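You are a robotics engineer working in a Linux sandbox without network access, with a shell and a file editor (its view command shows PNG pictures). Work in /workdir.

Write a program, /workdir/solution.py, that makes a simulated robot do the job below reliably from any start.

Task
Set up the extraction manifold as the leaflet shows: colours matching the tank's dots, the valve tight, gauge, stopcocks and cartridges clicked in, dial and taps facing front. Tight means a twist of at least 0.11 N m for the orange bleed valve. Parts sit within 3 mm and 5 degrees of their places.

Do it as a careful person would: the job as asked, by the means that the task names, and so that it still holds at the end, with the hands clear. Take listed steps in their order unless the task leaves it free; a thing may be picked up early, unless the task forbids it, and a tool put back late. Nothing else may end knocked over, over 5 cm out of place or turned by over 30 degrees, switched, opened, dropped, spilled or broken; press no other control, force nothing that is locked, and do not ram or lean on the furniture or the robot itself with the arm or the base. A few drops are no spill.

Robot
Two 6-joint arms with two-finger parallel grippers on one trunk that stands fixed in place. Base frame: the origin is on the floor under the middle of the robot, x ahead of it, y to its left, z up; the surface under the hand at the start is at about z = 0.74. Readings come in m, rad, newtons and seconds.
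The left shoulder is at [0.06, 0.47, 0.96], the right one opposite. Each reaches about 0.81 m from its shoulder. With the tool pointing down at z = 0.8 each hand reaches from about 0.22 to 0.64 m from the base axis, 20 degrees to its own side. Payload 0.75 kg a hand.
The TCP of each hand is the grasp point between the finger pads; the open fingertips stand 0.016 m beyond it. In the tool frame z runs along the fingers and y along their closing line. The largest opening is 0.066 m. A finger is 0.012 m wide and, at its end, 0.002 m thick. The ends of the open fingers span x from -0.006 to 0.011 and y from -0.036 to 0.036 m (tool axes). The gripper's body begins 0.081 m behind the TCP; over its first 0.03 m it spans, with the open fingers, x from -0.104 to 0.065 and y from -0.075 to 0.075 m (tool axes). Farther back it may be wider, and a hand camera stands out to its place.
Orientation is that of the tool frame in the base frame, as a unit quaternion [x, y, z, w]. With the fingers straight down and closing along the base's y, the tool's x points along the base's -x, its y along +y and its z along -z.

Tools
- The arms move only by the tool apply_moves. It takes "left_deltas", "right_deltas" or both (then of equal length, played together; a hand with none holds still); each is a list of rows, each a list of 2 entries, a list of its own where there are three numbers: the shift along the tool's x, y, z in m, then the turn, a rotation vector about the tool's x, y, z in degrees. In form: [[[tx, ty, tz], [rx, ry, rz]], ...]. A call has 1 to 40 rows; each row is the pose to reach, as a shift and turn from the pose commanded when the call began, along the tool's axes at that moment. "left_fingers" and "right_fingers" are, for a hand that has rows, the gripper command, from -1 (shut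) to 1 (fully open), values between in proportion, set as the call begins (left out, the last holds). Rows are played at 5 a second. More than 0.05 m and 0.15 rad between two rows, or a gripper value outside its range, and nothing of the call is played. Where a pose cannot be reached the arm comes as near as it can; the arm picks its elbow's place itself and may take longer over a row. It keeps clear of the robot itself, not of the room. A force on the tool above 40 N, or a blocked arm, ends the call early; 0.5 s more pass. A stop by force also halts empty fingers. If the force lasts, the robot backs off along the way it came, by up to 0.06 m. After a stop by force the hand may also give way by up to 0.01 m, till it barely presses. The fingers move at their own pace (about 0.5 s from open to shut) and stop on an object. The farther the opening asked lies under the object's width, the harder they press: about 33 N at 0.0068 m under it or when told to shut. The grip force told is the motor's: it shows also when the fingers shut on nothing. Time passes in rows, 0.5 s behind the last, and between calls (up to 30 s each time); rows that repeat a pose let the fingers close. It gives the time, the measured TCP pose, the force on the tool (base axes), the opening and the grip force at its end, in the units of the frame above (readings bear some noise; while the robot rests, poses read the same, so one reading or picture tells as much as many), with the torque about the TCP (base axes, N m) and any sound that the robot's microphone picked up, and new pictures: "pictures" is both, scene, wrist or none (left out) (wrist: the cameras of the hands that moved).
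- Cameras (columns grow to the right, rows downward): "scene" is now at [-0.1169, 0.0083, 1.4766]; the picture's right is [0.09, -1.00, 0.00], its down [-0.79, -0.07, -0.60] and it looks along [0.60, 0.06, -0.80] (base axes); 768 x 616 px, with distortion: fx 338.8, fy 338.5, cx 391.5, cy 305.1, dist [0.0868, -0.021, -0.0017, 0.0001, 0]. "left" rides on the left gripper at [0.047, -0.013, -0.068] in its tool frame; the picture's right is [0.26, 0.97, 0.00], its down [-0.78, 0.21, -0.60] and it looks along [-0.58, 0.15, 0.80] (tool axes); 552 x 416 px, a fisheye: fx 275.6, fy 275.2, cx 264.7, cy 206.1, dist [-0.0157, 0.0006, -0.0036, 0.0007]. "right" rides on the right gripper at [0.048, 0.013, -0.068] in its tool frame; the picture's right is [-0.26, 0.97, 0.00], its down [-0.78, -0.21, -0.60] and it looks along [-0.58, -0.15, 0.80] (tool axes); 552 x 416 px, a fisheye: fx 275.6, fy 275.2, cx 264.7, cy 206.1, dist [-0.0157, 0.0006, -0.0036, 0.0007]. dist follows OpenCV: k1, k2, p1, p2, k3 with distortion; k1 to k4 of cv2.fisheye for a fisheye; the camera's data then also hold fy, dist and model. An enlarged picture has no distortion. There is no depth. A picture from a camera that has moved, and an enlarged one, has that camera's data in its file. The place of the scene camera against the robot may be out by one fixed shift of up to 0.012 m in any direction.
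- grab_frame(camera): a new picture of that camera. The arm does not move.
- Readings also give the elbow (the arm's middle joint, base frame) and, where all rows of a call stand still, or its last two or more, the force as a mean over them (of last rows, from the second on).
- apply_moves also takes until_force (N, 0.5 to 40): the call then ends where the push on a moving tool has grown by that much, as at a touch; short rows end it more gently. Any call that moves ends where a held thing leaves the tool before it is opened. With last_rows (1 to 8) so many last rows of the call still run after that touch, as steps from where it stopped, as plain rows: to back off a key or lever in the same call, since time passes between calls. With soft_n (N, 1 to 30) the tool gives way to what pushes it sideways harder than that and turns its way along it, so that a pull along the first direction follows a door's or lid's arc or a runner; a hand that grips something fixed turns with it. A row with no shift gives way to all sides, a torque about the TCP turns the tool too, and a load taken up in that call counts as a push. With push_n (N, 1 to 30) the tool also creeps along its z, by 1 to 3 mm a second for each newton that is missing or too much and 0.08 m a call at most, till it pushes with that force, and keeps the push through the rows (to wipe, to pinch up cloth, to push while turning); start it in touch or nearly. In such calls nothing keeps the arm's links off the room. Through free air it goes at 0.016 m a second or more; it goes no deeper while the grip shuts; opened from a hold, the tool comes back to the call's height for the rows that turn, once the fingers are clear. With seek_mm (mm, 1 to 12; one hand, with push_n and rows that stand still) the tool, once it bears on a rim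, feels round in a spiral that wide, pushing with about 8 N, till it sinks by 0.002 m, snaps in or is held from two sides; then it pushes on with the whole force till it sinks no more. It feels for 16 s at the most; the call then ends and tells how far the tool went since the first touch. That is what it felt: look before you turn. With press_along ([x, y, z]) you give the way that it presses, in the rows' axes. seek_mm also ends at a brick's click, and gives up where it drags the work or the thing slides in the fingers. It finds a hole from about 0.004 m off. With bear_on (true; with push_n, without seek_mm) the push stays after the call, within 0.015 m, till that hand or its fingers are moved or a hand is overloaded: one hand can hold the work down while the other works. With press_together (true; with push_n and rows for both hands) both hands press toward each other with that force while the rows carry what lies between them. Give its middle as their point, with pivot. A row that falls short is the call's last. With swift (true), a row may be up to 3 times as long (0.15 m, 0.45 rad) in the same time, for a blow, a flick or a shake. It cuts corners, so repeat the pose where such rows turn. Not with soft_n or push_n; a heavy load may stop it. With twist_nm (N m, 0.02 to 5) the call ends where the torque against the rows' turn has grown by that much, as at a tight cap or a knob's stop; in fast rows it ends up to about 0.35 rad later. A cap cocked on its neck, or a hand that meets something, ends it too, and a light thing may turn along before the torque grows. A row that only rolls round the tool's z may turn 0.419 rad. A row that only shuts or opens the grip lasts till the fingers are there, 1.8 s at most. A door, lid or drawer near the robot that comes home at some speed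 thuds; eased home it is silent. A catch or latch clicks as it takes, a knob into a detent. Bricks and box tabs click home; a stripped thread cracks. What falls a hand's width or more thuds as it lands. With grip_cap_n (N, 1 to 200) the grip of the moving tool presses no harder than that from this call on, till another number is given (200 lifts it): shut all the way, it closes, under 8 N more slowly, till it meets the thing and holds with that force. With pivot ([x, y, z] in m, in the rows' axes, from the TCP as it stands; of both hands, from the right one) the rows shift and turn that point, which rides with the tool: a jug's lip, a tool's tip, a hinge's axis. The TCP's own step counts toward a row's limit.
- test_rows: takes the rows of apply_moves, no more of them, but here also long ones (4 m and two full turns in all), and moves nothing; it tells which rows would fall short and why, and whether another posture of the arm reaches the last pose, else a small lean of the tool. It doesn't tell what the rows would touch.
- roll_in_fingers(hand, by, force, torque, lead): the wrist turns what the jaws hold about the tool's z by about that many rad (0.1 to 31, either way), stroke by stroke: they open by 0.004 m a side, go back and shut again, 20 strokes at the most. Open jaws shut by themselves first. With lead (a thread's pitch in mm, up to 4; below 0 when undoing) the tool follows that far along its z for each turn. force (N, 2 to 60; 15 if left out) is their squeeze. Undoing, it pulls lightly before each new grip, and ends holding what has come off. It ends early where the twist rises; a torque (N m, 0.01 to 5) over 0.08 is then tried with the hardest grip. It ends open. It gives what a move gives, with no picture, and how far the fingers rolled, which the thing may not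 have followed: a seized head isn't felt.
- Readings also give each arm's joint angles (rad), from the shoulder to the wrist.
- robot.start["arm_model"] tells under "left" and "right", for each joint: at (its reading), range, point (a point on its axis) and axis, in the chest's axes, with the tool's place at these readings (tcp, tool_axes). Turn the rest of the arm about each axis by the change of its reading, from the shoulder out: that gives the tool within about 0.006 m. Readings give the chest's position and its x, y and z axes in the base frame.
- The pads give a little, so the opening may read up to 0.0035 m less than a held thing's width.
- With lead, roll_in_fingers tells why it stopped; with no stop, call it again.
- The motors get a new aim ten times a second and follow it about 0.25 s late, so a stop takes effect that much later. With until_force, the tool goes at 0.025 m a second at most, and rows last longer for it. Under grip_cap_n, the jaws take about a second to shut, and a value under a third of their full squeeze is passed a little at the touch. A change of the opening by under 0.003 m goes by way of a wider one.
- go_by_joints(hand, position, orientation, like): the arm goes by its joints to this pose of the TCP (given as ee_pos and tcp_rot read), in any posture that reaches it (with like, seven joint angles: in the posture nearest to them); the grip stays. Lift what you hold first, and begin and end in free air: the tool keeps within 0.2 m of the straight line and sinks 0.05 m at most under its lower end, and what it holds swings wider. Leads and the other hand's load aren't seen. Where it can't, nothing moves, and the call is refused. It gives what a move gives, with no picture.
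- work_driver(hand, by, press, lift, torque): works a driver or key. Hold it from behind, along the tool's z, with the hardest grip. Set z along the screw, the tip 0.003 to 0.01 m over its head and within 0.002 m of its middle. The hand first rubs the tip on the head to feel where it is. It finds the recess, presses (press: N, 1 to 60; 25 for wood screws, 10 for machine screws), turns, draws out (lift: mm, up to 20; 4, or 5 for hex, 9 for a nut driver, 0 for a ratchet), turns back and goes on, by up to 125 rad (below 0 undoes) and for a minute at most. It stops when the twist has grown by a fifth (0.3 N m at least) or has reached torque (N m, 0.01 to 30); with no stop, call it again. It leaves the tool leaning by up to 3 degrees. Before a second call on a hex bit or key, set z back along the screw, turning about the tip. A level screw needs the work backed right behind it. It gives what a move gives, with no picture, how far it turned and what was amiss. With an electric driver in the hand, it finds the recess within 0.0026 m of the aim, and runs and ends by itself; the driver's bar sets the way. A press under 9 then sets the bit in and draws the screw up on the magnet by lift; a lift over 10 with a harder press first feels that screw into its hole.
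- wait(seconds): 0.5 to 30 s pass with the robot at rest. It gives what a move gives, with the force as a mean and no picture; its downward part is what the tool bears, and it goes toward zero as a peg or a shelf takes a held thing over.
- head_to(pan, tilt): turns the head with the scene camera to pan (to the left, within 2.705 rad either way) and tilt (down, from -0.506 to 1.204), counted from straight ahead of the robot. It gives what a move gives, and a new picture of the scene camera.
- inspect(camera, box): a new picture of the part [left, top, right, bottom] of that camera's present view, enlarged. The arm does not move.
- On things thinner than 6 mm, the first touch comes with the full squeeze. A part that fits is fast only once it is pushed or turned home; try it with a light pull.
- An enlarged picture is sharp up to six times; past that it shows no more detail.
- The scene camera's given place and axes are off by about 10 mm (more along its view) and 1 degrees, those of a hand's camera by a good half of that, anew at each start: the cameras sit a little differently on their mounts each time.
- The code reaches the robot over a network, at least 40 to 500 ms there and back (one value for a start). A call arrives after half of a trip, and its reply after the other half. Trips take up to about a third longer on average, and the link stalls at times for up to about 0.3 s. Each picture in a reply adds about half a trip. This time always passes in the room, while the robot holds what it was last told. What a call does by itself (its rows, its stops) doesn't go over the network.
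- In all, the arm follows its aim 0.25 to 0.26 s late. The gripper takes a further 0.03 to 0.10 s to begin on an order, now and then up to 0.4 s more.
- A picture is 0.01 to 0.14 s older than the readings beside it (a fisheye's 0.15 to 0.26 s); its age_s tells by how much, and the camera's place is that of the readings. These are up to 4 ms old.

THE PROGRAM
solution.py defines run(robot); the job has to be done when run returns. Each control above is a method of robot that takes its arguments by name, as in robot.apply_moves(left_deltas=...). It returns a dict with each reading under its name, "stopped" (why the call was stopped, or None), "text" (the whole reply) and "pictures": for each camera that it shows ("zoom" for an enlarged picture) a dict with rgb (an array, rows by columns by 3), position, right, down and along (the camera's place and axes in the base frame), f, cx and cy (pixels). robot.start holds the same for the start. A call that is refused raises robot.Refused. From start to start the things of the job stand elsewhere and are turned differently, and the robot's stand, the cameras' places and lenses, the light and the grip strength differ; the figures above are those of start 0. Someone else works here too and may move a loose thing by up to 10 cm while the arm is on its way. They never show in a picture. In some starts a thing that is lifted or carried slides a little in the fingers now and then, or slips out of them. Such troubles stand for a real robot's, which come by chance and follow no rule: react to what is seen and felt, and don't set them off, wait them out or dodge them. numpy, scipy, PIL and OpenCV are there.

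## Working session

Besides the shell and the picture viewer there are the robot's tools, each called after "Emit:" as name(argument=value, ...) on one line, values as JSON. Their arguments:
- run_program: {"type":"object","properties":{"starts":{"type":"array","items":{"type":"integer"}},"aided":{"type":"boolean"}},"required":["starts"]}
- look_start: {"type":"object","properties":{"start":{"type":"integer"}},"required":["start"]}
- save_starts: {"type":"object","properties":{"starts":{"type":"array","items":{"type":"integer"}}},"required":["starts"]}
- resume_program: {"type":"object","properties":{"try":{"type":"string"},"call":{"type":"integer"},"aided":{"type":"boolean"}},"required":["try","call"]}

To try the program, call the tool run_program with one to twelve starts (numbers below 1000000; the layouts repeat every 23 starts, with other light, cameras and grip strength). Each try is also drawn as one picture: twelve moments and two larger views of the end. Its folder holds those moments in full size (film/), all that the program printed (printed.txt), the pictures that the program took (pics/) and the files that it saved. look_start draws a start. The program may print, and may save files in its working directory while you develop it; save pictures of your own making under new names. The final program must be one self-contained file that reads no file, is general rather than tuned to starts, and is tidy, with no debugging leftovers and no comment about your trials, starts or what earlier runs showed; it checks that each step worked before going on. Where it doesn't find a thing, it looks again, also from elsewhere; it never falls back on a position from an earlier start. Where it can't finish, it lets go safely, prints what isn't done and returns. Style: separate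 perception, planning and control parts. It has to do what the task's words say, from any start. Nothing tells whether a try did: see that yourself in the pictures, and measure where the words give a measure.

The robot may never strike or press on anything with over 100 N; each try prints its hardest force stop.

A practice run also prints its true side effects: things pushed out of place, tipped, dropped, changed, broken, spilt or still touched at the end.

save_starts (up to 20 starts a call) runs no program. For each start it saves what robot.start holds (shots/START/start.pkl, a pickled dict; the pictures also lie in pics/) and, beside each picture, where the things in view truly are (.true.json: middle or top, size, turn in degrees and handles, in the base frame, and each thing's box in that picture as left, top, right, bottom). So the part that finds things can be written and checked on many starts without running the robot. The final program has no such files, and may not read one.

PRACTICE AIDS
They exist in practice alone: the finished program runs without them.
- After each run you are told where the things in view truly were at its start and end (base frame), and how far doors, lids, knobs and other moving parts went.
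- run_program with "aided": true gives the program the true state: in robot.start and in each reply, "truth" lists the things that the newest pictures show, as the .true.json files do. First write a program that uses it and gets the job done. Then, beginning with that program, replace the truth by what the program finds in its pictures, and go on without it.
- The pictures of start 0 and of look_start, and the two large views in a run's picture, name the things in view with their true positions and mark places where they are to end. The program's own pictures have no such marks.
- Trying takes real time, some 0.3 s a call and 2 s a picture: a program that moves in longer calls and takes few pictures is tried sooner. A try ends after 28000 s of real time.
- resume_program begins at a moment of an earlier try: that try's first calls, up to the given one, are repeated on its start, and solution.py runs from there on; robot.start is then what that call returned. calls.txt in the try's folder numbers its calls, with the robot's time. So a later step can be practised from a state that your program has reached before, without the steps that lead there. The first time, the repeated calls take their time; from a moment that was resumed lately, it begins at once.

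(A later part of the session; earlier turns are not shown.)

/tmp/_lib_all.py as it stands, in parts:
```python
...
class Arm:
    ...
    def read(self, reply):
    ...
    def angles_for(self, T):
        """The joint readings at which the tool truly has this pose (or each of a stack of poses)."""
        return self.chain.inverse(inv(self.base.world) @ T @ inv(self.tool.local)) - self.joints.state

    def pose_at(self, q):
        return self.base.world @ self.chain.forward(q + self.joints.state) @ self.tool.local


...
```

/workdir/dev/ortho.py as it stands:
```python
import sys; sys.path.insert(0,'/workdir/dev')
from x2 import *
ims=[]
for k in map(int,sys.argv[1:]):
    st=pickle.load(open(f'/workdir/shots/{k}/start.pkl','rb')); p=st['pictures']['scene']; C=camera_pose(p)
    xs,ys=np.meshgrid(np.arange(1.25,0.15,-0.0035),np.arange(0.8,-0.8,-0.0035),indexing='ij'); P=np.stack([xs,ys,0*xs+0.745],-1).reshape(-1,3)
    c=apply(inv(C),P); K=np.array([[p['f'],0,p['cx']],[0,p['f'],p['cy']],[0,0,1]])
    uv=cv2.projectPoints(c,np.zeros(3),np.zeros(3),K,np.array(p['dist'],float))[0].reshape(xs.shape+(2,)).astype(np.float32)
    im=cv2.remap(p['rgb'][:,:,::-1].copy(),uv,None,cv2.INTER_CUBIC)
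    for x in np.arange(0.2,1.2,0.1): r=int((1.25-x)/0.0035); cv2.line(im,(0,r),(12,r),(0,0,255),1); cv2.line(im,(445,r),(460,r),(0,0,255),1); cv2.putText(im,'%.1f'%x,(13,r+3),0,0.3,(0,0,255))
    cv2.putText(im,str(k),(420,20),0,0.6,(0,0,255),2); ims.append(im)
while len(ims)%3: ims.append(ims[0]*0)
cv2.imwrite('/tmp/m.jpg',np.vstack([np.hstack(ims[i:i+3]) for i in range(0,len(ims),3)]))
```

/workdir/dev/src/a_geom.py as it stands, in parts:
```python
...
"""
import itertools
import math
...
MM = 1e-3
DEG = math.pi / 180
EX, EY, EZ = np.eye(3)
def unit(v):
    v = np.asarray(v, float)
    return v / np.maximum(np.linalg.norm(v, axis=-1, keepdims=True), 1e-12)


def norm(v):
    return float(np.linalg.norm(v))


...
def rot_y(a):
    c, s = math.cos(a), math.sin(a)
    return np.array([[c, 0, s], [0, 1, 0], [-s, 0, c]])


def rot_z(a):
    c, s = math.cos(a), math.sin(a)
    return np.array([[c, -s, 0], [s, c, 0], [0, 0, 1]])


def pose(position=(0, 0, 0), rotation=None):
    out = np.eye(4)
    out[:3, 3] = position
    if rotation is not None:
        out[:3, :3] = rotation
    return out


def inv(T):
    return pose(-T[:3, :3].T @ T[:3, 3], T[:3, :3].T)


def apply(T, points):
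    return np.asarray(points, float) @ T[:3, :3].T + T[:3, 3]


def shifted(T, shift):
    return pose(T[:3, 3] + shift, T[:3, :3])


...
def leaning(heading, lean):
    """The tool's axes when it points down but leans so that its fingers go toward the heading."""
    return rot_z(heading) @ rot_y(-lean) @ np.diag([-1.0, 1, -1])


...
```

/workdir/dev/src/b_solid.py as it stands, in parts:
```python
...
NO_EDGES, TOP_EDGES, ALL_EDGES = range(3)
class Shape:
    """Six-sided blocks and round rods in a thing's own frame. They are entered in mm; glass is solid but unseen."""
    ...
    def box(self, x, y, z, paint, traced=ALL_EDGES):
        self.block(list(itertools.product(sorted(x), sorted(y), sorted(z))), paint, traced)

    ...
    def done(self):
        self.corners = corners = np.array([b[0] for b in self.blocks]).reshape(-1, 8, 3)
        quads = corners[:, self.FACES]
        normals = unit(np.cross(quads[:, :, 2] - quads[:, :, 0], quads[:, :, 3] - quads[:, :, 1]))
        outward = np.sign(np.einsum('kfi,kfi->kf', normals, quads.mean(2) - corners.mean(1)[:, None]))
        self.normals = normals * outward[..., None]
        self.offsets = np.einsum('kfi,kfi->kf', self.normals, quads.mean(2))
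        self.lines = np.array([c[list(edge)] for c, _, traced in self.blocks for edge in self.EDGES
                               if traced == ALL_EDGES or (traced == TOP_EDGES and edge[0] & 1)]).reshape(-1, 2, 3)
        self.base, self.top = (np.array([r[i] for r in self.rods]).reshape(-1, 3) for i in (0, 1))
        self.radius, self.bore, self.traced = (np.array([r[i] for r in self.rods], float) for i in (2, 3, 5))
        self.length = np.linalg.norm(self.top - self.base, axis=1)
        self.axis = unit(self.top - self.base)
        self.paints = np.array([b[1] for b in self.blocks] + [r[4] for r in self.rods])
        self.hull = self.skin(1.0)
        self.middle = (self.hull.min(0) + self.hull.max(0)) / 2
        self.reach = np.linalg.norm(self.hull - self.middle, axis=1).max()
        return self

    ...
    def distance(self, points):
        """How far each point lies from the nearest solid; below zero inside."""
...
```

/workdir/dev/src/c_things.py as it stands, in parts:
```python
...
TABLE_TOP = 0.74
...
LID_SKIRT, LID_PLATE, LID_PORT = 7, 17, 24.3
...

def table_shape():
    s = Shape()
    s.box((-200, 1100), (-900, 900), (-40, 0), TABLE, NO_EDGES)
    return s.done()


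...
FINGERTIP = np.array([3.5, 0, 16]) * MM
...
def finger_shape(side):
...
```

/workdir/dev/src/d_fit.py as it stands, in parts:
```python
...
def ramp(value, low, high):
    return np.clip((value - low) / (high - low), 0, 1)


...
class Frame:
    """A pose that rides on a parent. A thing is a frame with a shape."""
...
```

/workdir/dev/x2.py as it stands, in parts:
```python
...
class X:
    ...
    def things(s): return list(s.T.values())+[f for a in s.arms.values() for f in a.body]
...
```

View /tmp/m.jpg

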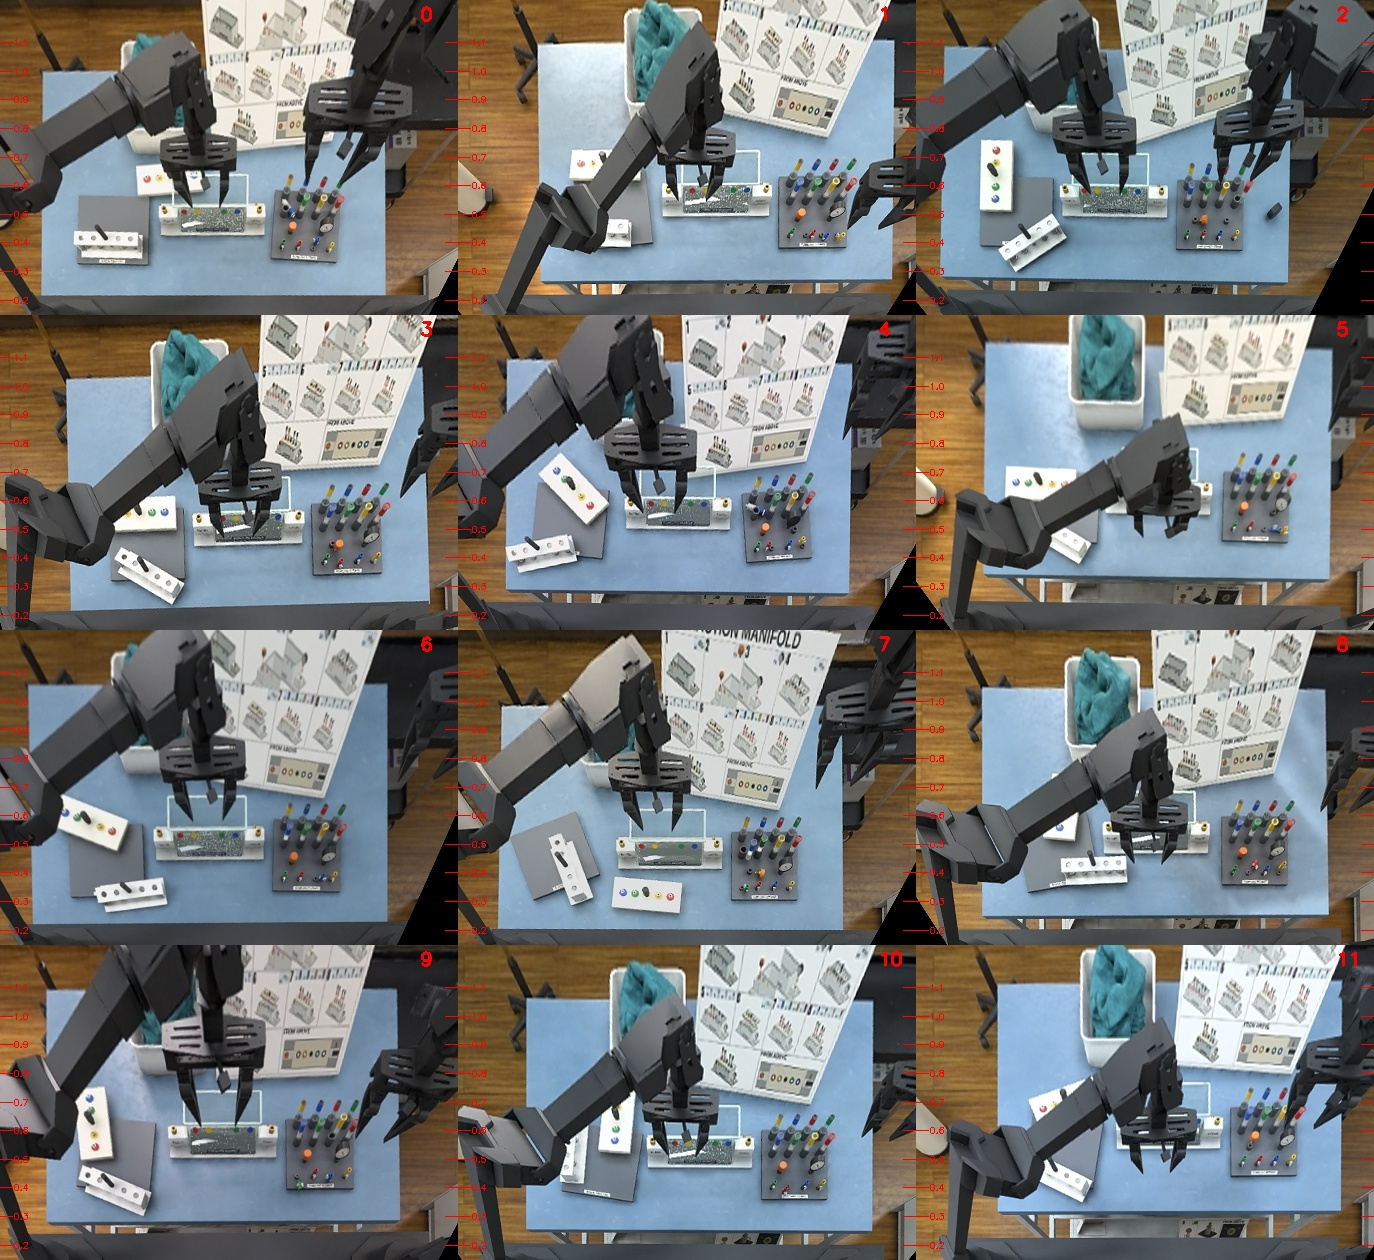

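```bash
cd /workdir
python - <<'EOF'
s=open('/workdir/dev/src/b_solid.py').read()
s=s.replace("""        self.middle = (self.hull.min(0) + self.hull.max(0)) / 2
""","""        self.low, self.high = self.hull.min(0), self.hull.max(0)
        self.middle = (self.low + self.high) / 2
""")
open('/workdir/dev/src/b_solid.py','w').write(s)
s=open('/workdir/dev/src/c_things.py').read()
s=s.replace('''def table_shape():
    s = Shape()
    s.box((-200, 1100), (-900, 900), (-40, 0), TABLE, NO_EDGES)
    return s.done()
''','''def slab_shape(x, y, z, paint):
    s = Shape()
    s.box(x, y, z, paint, NO_EDGES)
    return s.done()
''')
s+='''

class Kind:
    """A kind of loose part: how it can be held, how it can lie, and how it goes to its seat.

    A hold is a height, the width there, the headings that it allows (None: any) and a cost. A rest is a tilt and a
    spin, in degrees. The part enters its seat by its depth, and is clear of all around the seat at its rise.
    """

    HEADINGS = np.arange(0, 360, 15)
    DEPTH = 5 * MM

    def __init__(self, name, shape, holds, rests, yaws, depth, rise):
        self.name, self.shape, self.yaws = name, shape, np.array(yaws) * DEG
        self.rests = [rot_y(tilt * DEG) @ rot_z(spin * DEG) for tilt, spin in rests]
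        self.depth, self.rise = depth * MM, rise * MM
        self.bulky = len(rests) == 1
        leans = np.r_[-20:51:10] if self.bulky else np.r_[-130:-59:15, -50:51:10, 60:136:15]
        body = shape(RED)
        finger = [finger_shape(k).skin(2 * MM) for k in (-1, 1)]
        finger = [points[points[:, 2] > -40 * MM] for points in finger]
        found = []
        for height, width, headings, cost in holds:
            shut = np.vstack([points + [0, k * width * MM / 2, 0] for k, points in zip((-1, 1), finger)])
            shut = shut[np.abs(shut[:, 1]) < (width / 2 + 7) * MM]
            for heading, lean in itertools.product(self.HEADINGS if headings is None else headings, leans):
                R = leaning(heading * DEG, lean * DEG)
                grasp = pose(EZ * height * MM - R @ (FINGERTIP - EZ * self.DEPTH), R)
                points = apply(grasp, shut)
                points = points[((points > body.low) & (points < body.high)).all(1)]
                if not len(points) or body.distance(points).min() > -0.45 * MM:
                    found.append((grasp, width * MM, cost, lean * DEG))
        self.grasps, self.widths, self.costs, self.leans = (np.array(column) for column in zip(*found))


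def make_kinds():
    any_yaw, upright = Kind.HEADINGS, (0, 0)
    kinds = [
        Kind('valve', valve_shape, [(24, 25.6, None, 0)], [upright, (63, 0), (90, 0), (180, 0)], any_yaw, 11, 25),
        Kind('gauge', gauge_shape, [(39, 42, (0, 180), 0), (44, 19, (90, 270), 0.3)],
             [upright, (90, 0), (90, 180), (63, 90), (63, 270)], [0], 11, 25),
        Kind('rack', rack_shape, [(76, 15.4, None, 0)], [upright], [0, 180], 101, 115),
        Kind('tube', tube_shape, [(68, 16, None, 0), (55, 16, None, 0.3), (38, 16, None, 0.6)],
             [upright, (90, 0), (180, 0)], any_yaw, 38, 110),
        Kind('lid', lid_shape, [(36, 21.6, None, 0)], [upright], [0], LID_SKIRT, 25),
        Kind('stopcock', stopcock_shape, [(25, 12, None, 0), (16, 12, (0, 180), 0.3)],
             [upright, (90, 0), (90, 108), (90, 252), (180, 0)], [0], 7, 22),
        Kind('cartridge', cartridge_shape, [(42, 15.4, None, 0), (58, 15.7, None, 0.2), (26, 15.4, None, 0.1)],
             [upright, (88, 0), (180, 0)], any_yaw, 9, 22)]
    return {kind.name: kind for kind in kinds}
'''
open('/workdir/dev/src/c_things.py','w').write(s)
s=open('/workdir/dev/src/d_fit.py').read()
if s.startswith('# ==='): open('/workdir/dev/src/d_fit.py','w').write('\n\n'+s)
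EOF
cat > dev/src/g_plan.py <<'EOF'


# ======================================================================================
# Planning
# ======================================================================================


class Obstacles:
    """Things as they stand at one moment."""

    NEAR = 20 * MM

    def __init__(self, things):
        self.things = []
        for thing in things:
            corners = apply(thing.world, thing.shape.hull)
            self.things.append((thing.shape, inv(thing.world), corners.min(0) - self.NEAR, corners.max(0) + self.NEAR))

    def gaps(self, points):
        """How far each point is from the nearest thing, counted up to NEAR."""
        flat = points.reshape(-1, 3)
        gaps, least, most = np.full(len(flat), self.NEAR), flat.min(0), flat.max(0)
        for shape, back, low, high in self.things:
            if (least < high).all() and (most > low).all():
                near = np.flatnonzero(((flat > low) & (flat < high)).all(1))
                if len(near):
                    gaps[near] = np.minimum(gaps[near], shape.distance(apply(back, flat[near])))
        return gaps.reshape(points.shape[:-1])


class Probes:
    """Points all over a hand, and how much room each should have."""

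    def __init__(self, arm):
        fingers = []
        for finger in arm.fingers:
            fine, coarse = finger.shape.skin(4 * MM), finger.shape.skin(12 * MM)
            fingers.append(np.vstack([fine[fine[:, 2] > -22 * MM], coarse[coarse[:, 2] <= -22 * MM]]))
        palm = arm.tool.shape.skin(18 * MM)
        self.shut = np.vstack(fingers + [palm])
        self.sides = np.repeat([-1, 1, 0], [len(points) for points in fingers + [palm]])
        self.margins = np.minimum(0.5 * MM + 0.055 * (FINGERTIP[2] - self.shut[:, 2]), 9 * MM)
        self.corners = np.vstack([self.shut[self.shut[:, 2] > 15 * MM][::4], arm.tool.shape.hull])

    def at(self, opening):
        return self.shut + np.outer(self.sides, EY * opening / 2)


@dataclasses.dataclass
class Access:
    """How wide the fingers open at a part, and where the hand comes from or goes to."""
    opening: float
    back: np.ndarray
    cost: float


@dataclasses.dataclass
class Leg:
    """One hand takes a part to its seat, or sets it down on the way there."""
    side: str
    grasp: np.ndarray
    width: float
    taking: Access
    target: np.ndarray
    final: bool


class Planner:
    """Finds grasps, places to change the grasp or the hand, and ways there."""

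    BACK, LIFT = 35 * MM, 40 * MM
    ROOM = 0.05
    DETOUR = 2.5

    def __init__(self, world):
        self.world = world
        self.probes = {side: Probes(arm) for side, arm in world.arms.items()}

    def effort(self, side, tools, rises):
        """The cost of each tool pose for an arm, by its posture there and above; infinite where it is out of reach."""
        arm = self.world.arms[side]
        above = tools.copy()
        above[:, 2, 3] += rises
        q = arm.angles_for(tools)
        room = np.minimum(arm.chain.room(q), arm.chain.room(arm.angles_for(above)))
        lowest = (tools[:, 2, :3] @ self.probes[side].corners.T).min(1) + tools[:, 2, 3]
        lean = np.arccos(np.clip(-tools[:, 2, 2], -1, 1))
        cost = 0.7 * lean ** 2 + 1.5 * ramp(room, 0.35, 0) ** 2 + 0.25 * q[:, 3] ** 2 + 0.04 * q[:, 5] ** 2
        return np.where((room > self.ROOM) & (lowest > TABLE_TOP), cost, np.inf)

    def access(self, side, tool, width, obstacles, own):
        """The best way for open fingers to come to a tool pose or leave it, or None. Own is the part between them."""
        arm, probes, best = self.world.arms[side], self.probes[side], None
        ways = [-tool[:3, 2], unit(EZ - tool[:3, 2]), EZ]
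        for gap, narrow in ((7 * MM, 0), (4 * MM, 0.25), (2.5 * MM, 0.6)):
            if best and best.cost <= narrow:
                break
            points = apply(tool, probes.at(width + 2 * gap))
            there = (obstacles.gaps(points) - probes.margins).min()
            for k, way in enumerate(ways if there > 0 else []):
                if arm.chain.room(arm.angles_for(shifted(tool, way * self.BACK))) < self.ROOM:
                    continue
                swept = points + np.linspace(0.15, 1, 5)[:, None, None] * way * self.BACK
                spare = min(there, (obstacles.gaps(swept) - probes.margins).min())
                cost = narrow + 0.05 * k + float(ramp(spare, 4 * MM, 0)) ** 2
                if spare > 0 and (not best or cost < best.cost) and own.gaps(swept).min() > 1.5 * MM:
                    best = Access(width + 2 * gap, way * self.BACK, cost)
                    if spare == there:
                        break
        return best

    def stations(self, part, attitudes):
        """Poses in which the part can be set down on the free table, with a cost for each."""
        world = self.world
        obstacles = Obstacles([t for t in world.things(part) if t is not world.table])
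        tank = world.tank.world[:3, 3]
        spots = np.array([(x, y, TABLE_TOP) for x in np.arange(world.table_front + 55 * MM, tank[0] - 0.1, 0.03)
                          for y in np.arange(-0.2, 0.21, 0.04)])
        found = []
        if part.kind.bulky:
            if world.mat.found:
                spots = np.vstack([spots, world.mat.world[:3, 3]])
            skin = part.shape.skin(15 * MM)
            skin = skin[skin[:, 2] < 20 * MM] + EZ * 9 * MM
            for yaw in Kind.HEADINGS * DEG:
                turned = skin @ rot_z(yaw).T
                free = obstacles.gaps(spots[:, None] + turned).min(1) > 8 * MM
                found += [(pose(spot, rot_z(yaw)), 0.0) for spot in spots[free]]
            return found
        ring = np.array([(r * math.cos(a), r * math.sin(a), 5 * MM) for r in (0, 0.02, 0.045) for a in np.arange(8) * math.pi / 4])
        spots = spots[obstacles.gaps(spots[:, None] + ring).min(1) > 15 * MM]
        for spot in sorted(spots, key=lambda p: math.hypot(p[0] - 0.38, p[1]))[:1]:
            for k, attitude in enumerate(attitudes):
                for yaw in Kind.HEADINGS * DEG:
                    R = rot_z(yaw) @ attitude
                    place = spot - (R @ part.shape.middle) * [1, 1, 0] - EZ * (part.shape.hull @ R[2]).min()
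                    found.append((pose(place, R), 0.5 * (k > 0)))
        return found

    def leg(self, part):
        """The first leg of the cheapest way of the part to its seat, or None."""
        kind = part.kind
        lying = [R for R in kind.rests if 0.9 > R[2, 2] > -0.9]
        stages = [lambda: [], lambda: self.stations(part, kind.rests[:1])]
        if lying:
            stages.append(lambda: self.stations(part, kind.rests[:1] + lying))
        best = None
        for legs, stations in enumerate(stages, 1):
            if best is None or best[0] > (legs - 1) * self.DETOUR + 1.5:
                best = self._search(part, stations()) or best
        return best and best[1]

    def _search(self, part, stations):
        """Places and grasps form a graph. Room for the hand is only checked where the cheapest way needs it."""
        kind, sides, seat = part.kind, list(self.world.arms), self.world.seat(part)
        seats = [seat @ pose(rotation=rot_z(yaw)) for yaw in kind.yaws]
        places = np.array([part.world] + seats + [place for place, _ in stations])
        goal = np.repeat([False, True, False], [1, len(seats), len(stations)])
        toll = np.r_[np.inf, np.zeros(len(seats)), [self.DETOUR + cost for _, cost in stations]]
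        tools = (places[:, None] @ kind.grasps).reshape(-1, 4, 4)
        keys = np.round(tools[:, :3].reshape(-1, 12) @ np.sqrt(np.arange(2, 14)), 7)
        _, first, index = np.unique(keys, return_index=True, return_inverse=True)
        rises = np.where(goal, kind.rise, self.LIFT)[first // len(kind.grasps)]
        costs = np.concatenate([self.effort(side, tools[first], rises) for side in sides])
        index = np.hstack([index.reshape(len(places), -1) + k * len(first) for k in range(len(sides))])
        blind = 3 * np.maximum(0.25 - kind.leans, 0)
        extra = np.tile(kind.costs / 2 + np.outer(goal, blind), len(sides))
        useful = np.isfinite(costs[index]).sum(0) > 1
        columns, index, extra = np.flatnonzero(useful), index[:, useful], extra[:, useful]
        obstacles, checked = Obstacles(self.world.things(part)), {}
        while useful.any():
            table = costs[index] + extra
            left, steps = np.where(goal, 0, np.inf), []
            for _ in range(4 if stations else 1):
                onward = table + (left + toll)[:, None]
                steps.append(onward.argmin(0))
                total = table + onward.min(0)
                steps.append(total.argmin(1))
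                left = np.where(goal, 0, total.min(1))
            if not np.isfinite(left[0]):
                return None
            way, place = [], 0
            while not goal[place]:
                column = steps.pop()[place]
                way += [(place, column), (steps[-1][column], column)]
                place = steps.pop()[column]
            new = [(place, column) for place, column in way if index[place, column] not in checked]
            for place, column in new:
                side, g = divmod(columns[column], len(kind.grasps))
                own = Obstacles([Frame(places[place], shape=part.shape)])
                access = self.access(sides[side], places[place] @ kind.grasps[g], kind.widths[g], obstacles, own)
                checked[index[place, column]] = access
                costs[index[place, column]] += access.cost if access else np.inf
            if not new:
                target, column = way[1]
                side, g = divmod(columns[column], len(kind.grasps))
                return left[0], Leg(sides[side], kind.grasps[g], kind.widths[g], checked[index[0, column]],
                                    places[target], bool(goal[target]))
        return None

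    def way(self, side, goal, load=None):
        """Joint angles that lead to the goal over all that is between: the arm is raised at both ends as needed."""
        arm, probes = self.world.arms[side], self.probes[side]
        other = next(a for a in self.world.arms.values() if a is not arm)
        obstacles = Obstacles(self.world.things(load) + other.body)
        points, margins = probes.at(arm.width)[::2], probes.margins[::2]
        if load:
            skin = apply(load.local, load.shape.skin((14 if load.kind.bulky else 7) * MM))
            points, margins = np.vstack([points, skin]), np.r_[margins, np.full(len(skin), 2 * MM)]
        ends = [(obstacles.gaps(apply(arm.pose_at(q), points)) - margins).min() for q in (arm.angles, goal)]
        raised, best = np.array([0, -1, 0, 0, 0, 0]), None
        for up, down in sorted(itertools.product((0, 0.08, 0.17, 0.28, 0.42), repeat=2), key=sum):
            path = [arm.angles + up * raised] * (up > 0) + [goal + down * raised] * (down > 0) + [goal]
            if (arm.chain.room(np.array(path)) < 0).any():
                continue
            poses = []
            for a, b in zip([arm.angles] + path, path):
                count = math.ceil(norm((b - a) * [0.6, 0.6, 0.4, 0.25, 0.25, 0.12]) / 0.015) + 1
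                poses += [arm.pose_at(q) for q in np.linspace(a, b, count + 1)[1:]]
            poses = np.array(poses)
            spare = (obstacles.gaps(points @ poses[:, :3, :3].transpose(0, 2, 1) + poses[:, None, :3, 3]) - margins).min(1)
            wanted = np.full(len(poses), 9 * MM)
            for end, T in zip(ends, (arm.tool.world, poses[-1])):
                wanted = np.minimum(wanted, end - 2 * MM + 0.08 * np.linalg.norm(poses[:, :3, 3] - T[:3, 3], axis=1))
            short = (wanted - spare).max()
            if short <= 0:
                return path
            if best is None or short < best[0]:
                best = short, path, spare.min()
        return best[1] if best and best[2] > min(0, *ends) - 2 * MM else None
EOF
sed -i 's/^import itertools/import dataclasses\nimport itertools/' dev/src/a_geom.py
python - <<'EOF'
import sys; sys.path.insert(0,'/workdir/dev')
exec(open('/workdir/dev/lib.py').read())
t=time.time(); K=make_kinds(); print(time.time()-t)
for k in K.values():
    print(k.name,len(k.grasps))
    h=np.array([apply(g,FINGERTIP-EZ*k.DEPTH)[2] for g in k.grasps]).round(4)
    for x in np.unique(h): print('   ',x,dict(zip(*[v.tolist() for v in np.unique((k.leans[h==x]/DEG).round().astype(int),return_counts=True)])))
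EOF
```

```text
5.834017515182495
valve 528
    0.024 {-130: 24, -115: 24, -100: 24, -85: 24, -70: 24, -50: 24, -40: 24, -30: 24, -20: 24, -10: 24, 0: 24, 10: 24, 20: 24, 30: 24, 40: 24, 50: 24, 60: 24, 75: 24, 90: 24, 105: 24, 120: 24, 135: 24}
gauge 44
    0.039 {-130: 2, -115: 2, -100: 2, -85: 2, -70: 2, -50: 2, -40: 2, -30: 2, -20: 2, -10: 2, 0: 2, 10: 2, 20: 2, 30: 2, 40: 2, 50: 2, 60: 2, 75: 2, 90: 2, 105: 2, 120: 2, 135: 2}
rack 192
    0.076 {-20: 24, -10: 24, 0: 24, 10: 24, 20: 24, 30: 24, 40: 24, 50: 24}
tube 1584
    0.038 {-130: 24, -115: 24, -100: 24, -85: 24, -70: 24, -50: 24, -40: 24, -30: 24, -20: 24, -10: 24, 0: 24, 10: 24, 20: 24, 30: 24, 40: 24, 50: 24, 60: 24, 75: 24, 90: 24, 105: 24, 120: 24, 135: 24}
    0.055 {-130: 24, -115: 24, -100: 24, -85: 24, -70: 24, -50: 24, -40: 24, -30: 24, -20: 24, -10: 24, 0: 24, 10: 24, 20: 24, 30: 24, 40: 24, 50: 24, 60: 24, 75: 24, 90: 24, 105: 24, 120: 24, 135: 24}
    0.068 {-130: 24, -115: 24, -100: 24, -85: 24, -70: 24, -50: 24, -40: 24, -30: 24, -20: 24, -10: 24, 0: 24, 10: 24, 20: 24, 30: 24, 40: 24, 50: 24, 60: 24, 75: 24, 90: 24, 105: 24, 120: 24, 135: 24}
lid 192
    0.036 {-20: 24, -10: 24, 0: 24, 10: 24, 20: 24, 30: 24, 40: 24, 50: 24}
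stopcock 354
    0.016 {-130: 2, -115: 2, -100: 2, -85: 2, -70: 2, -50: 2, -40: 2, -30: 2, -20: 2, -10: 2, 0: 2, 10: 2, 20: 2, 30: 2, 40: 2, 50: 2, 60: 2, 75: 2, 90: 2, 105: 2, 120: 2, 135: 2}
    0.025 {-130: 8, -115: 10, -100: 10, -85: 12, -70: 10, -50: 14, -40: 14, -30: 14, -20: 20, -10: 20, 0: 20, 10: 20, 20: 20, 30: 14, 40: 18, 50: 16, 60: 14, 75: 10, 90: 10, 105: 12, 120: 14, 135: 10}
cartridge 1392
    0.026 {-130: 24, -115: 24, -100: 24, -85: 24, -70: 24, -50: 24, -40: 24, -30: 24, -20: 24, -10: 24, 0: 24, 10: 24, 20: 24, 30: 24, 40: 24, 50: 24, 60: 24, 75: 24, 90: 24, 105: 24, 120: 24, 135: 24}
    0.042 {-130: 24, -115: 24, -100: 24, -85: 24, -70: 24, -50: 24, -40: 24, -30: 24, -20: 24, -10: 24, 0: 24, 10: 24, 20: 24, 30: 24, 40: 24, 50: 24, 60: 24, 75: 24, 90: 24, 105: 24, 120: 24, 135: 24}
    0.058 {-130: 24, -115: 24, -100: 24, -85: 24, -70: 24, -50: 24, -10: 24, 0: 24, 10: 24, 75: 24, 90: 24, 105: 24, 120: 24, 135: 24}
```

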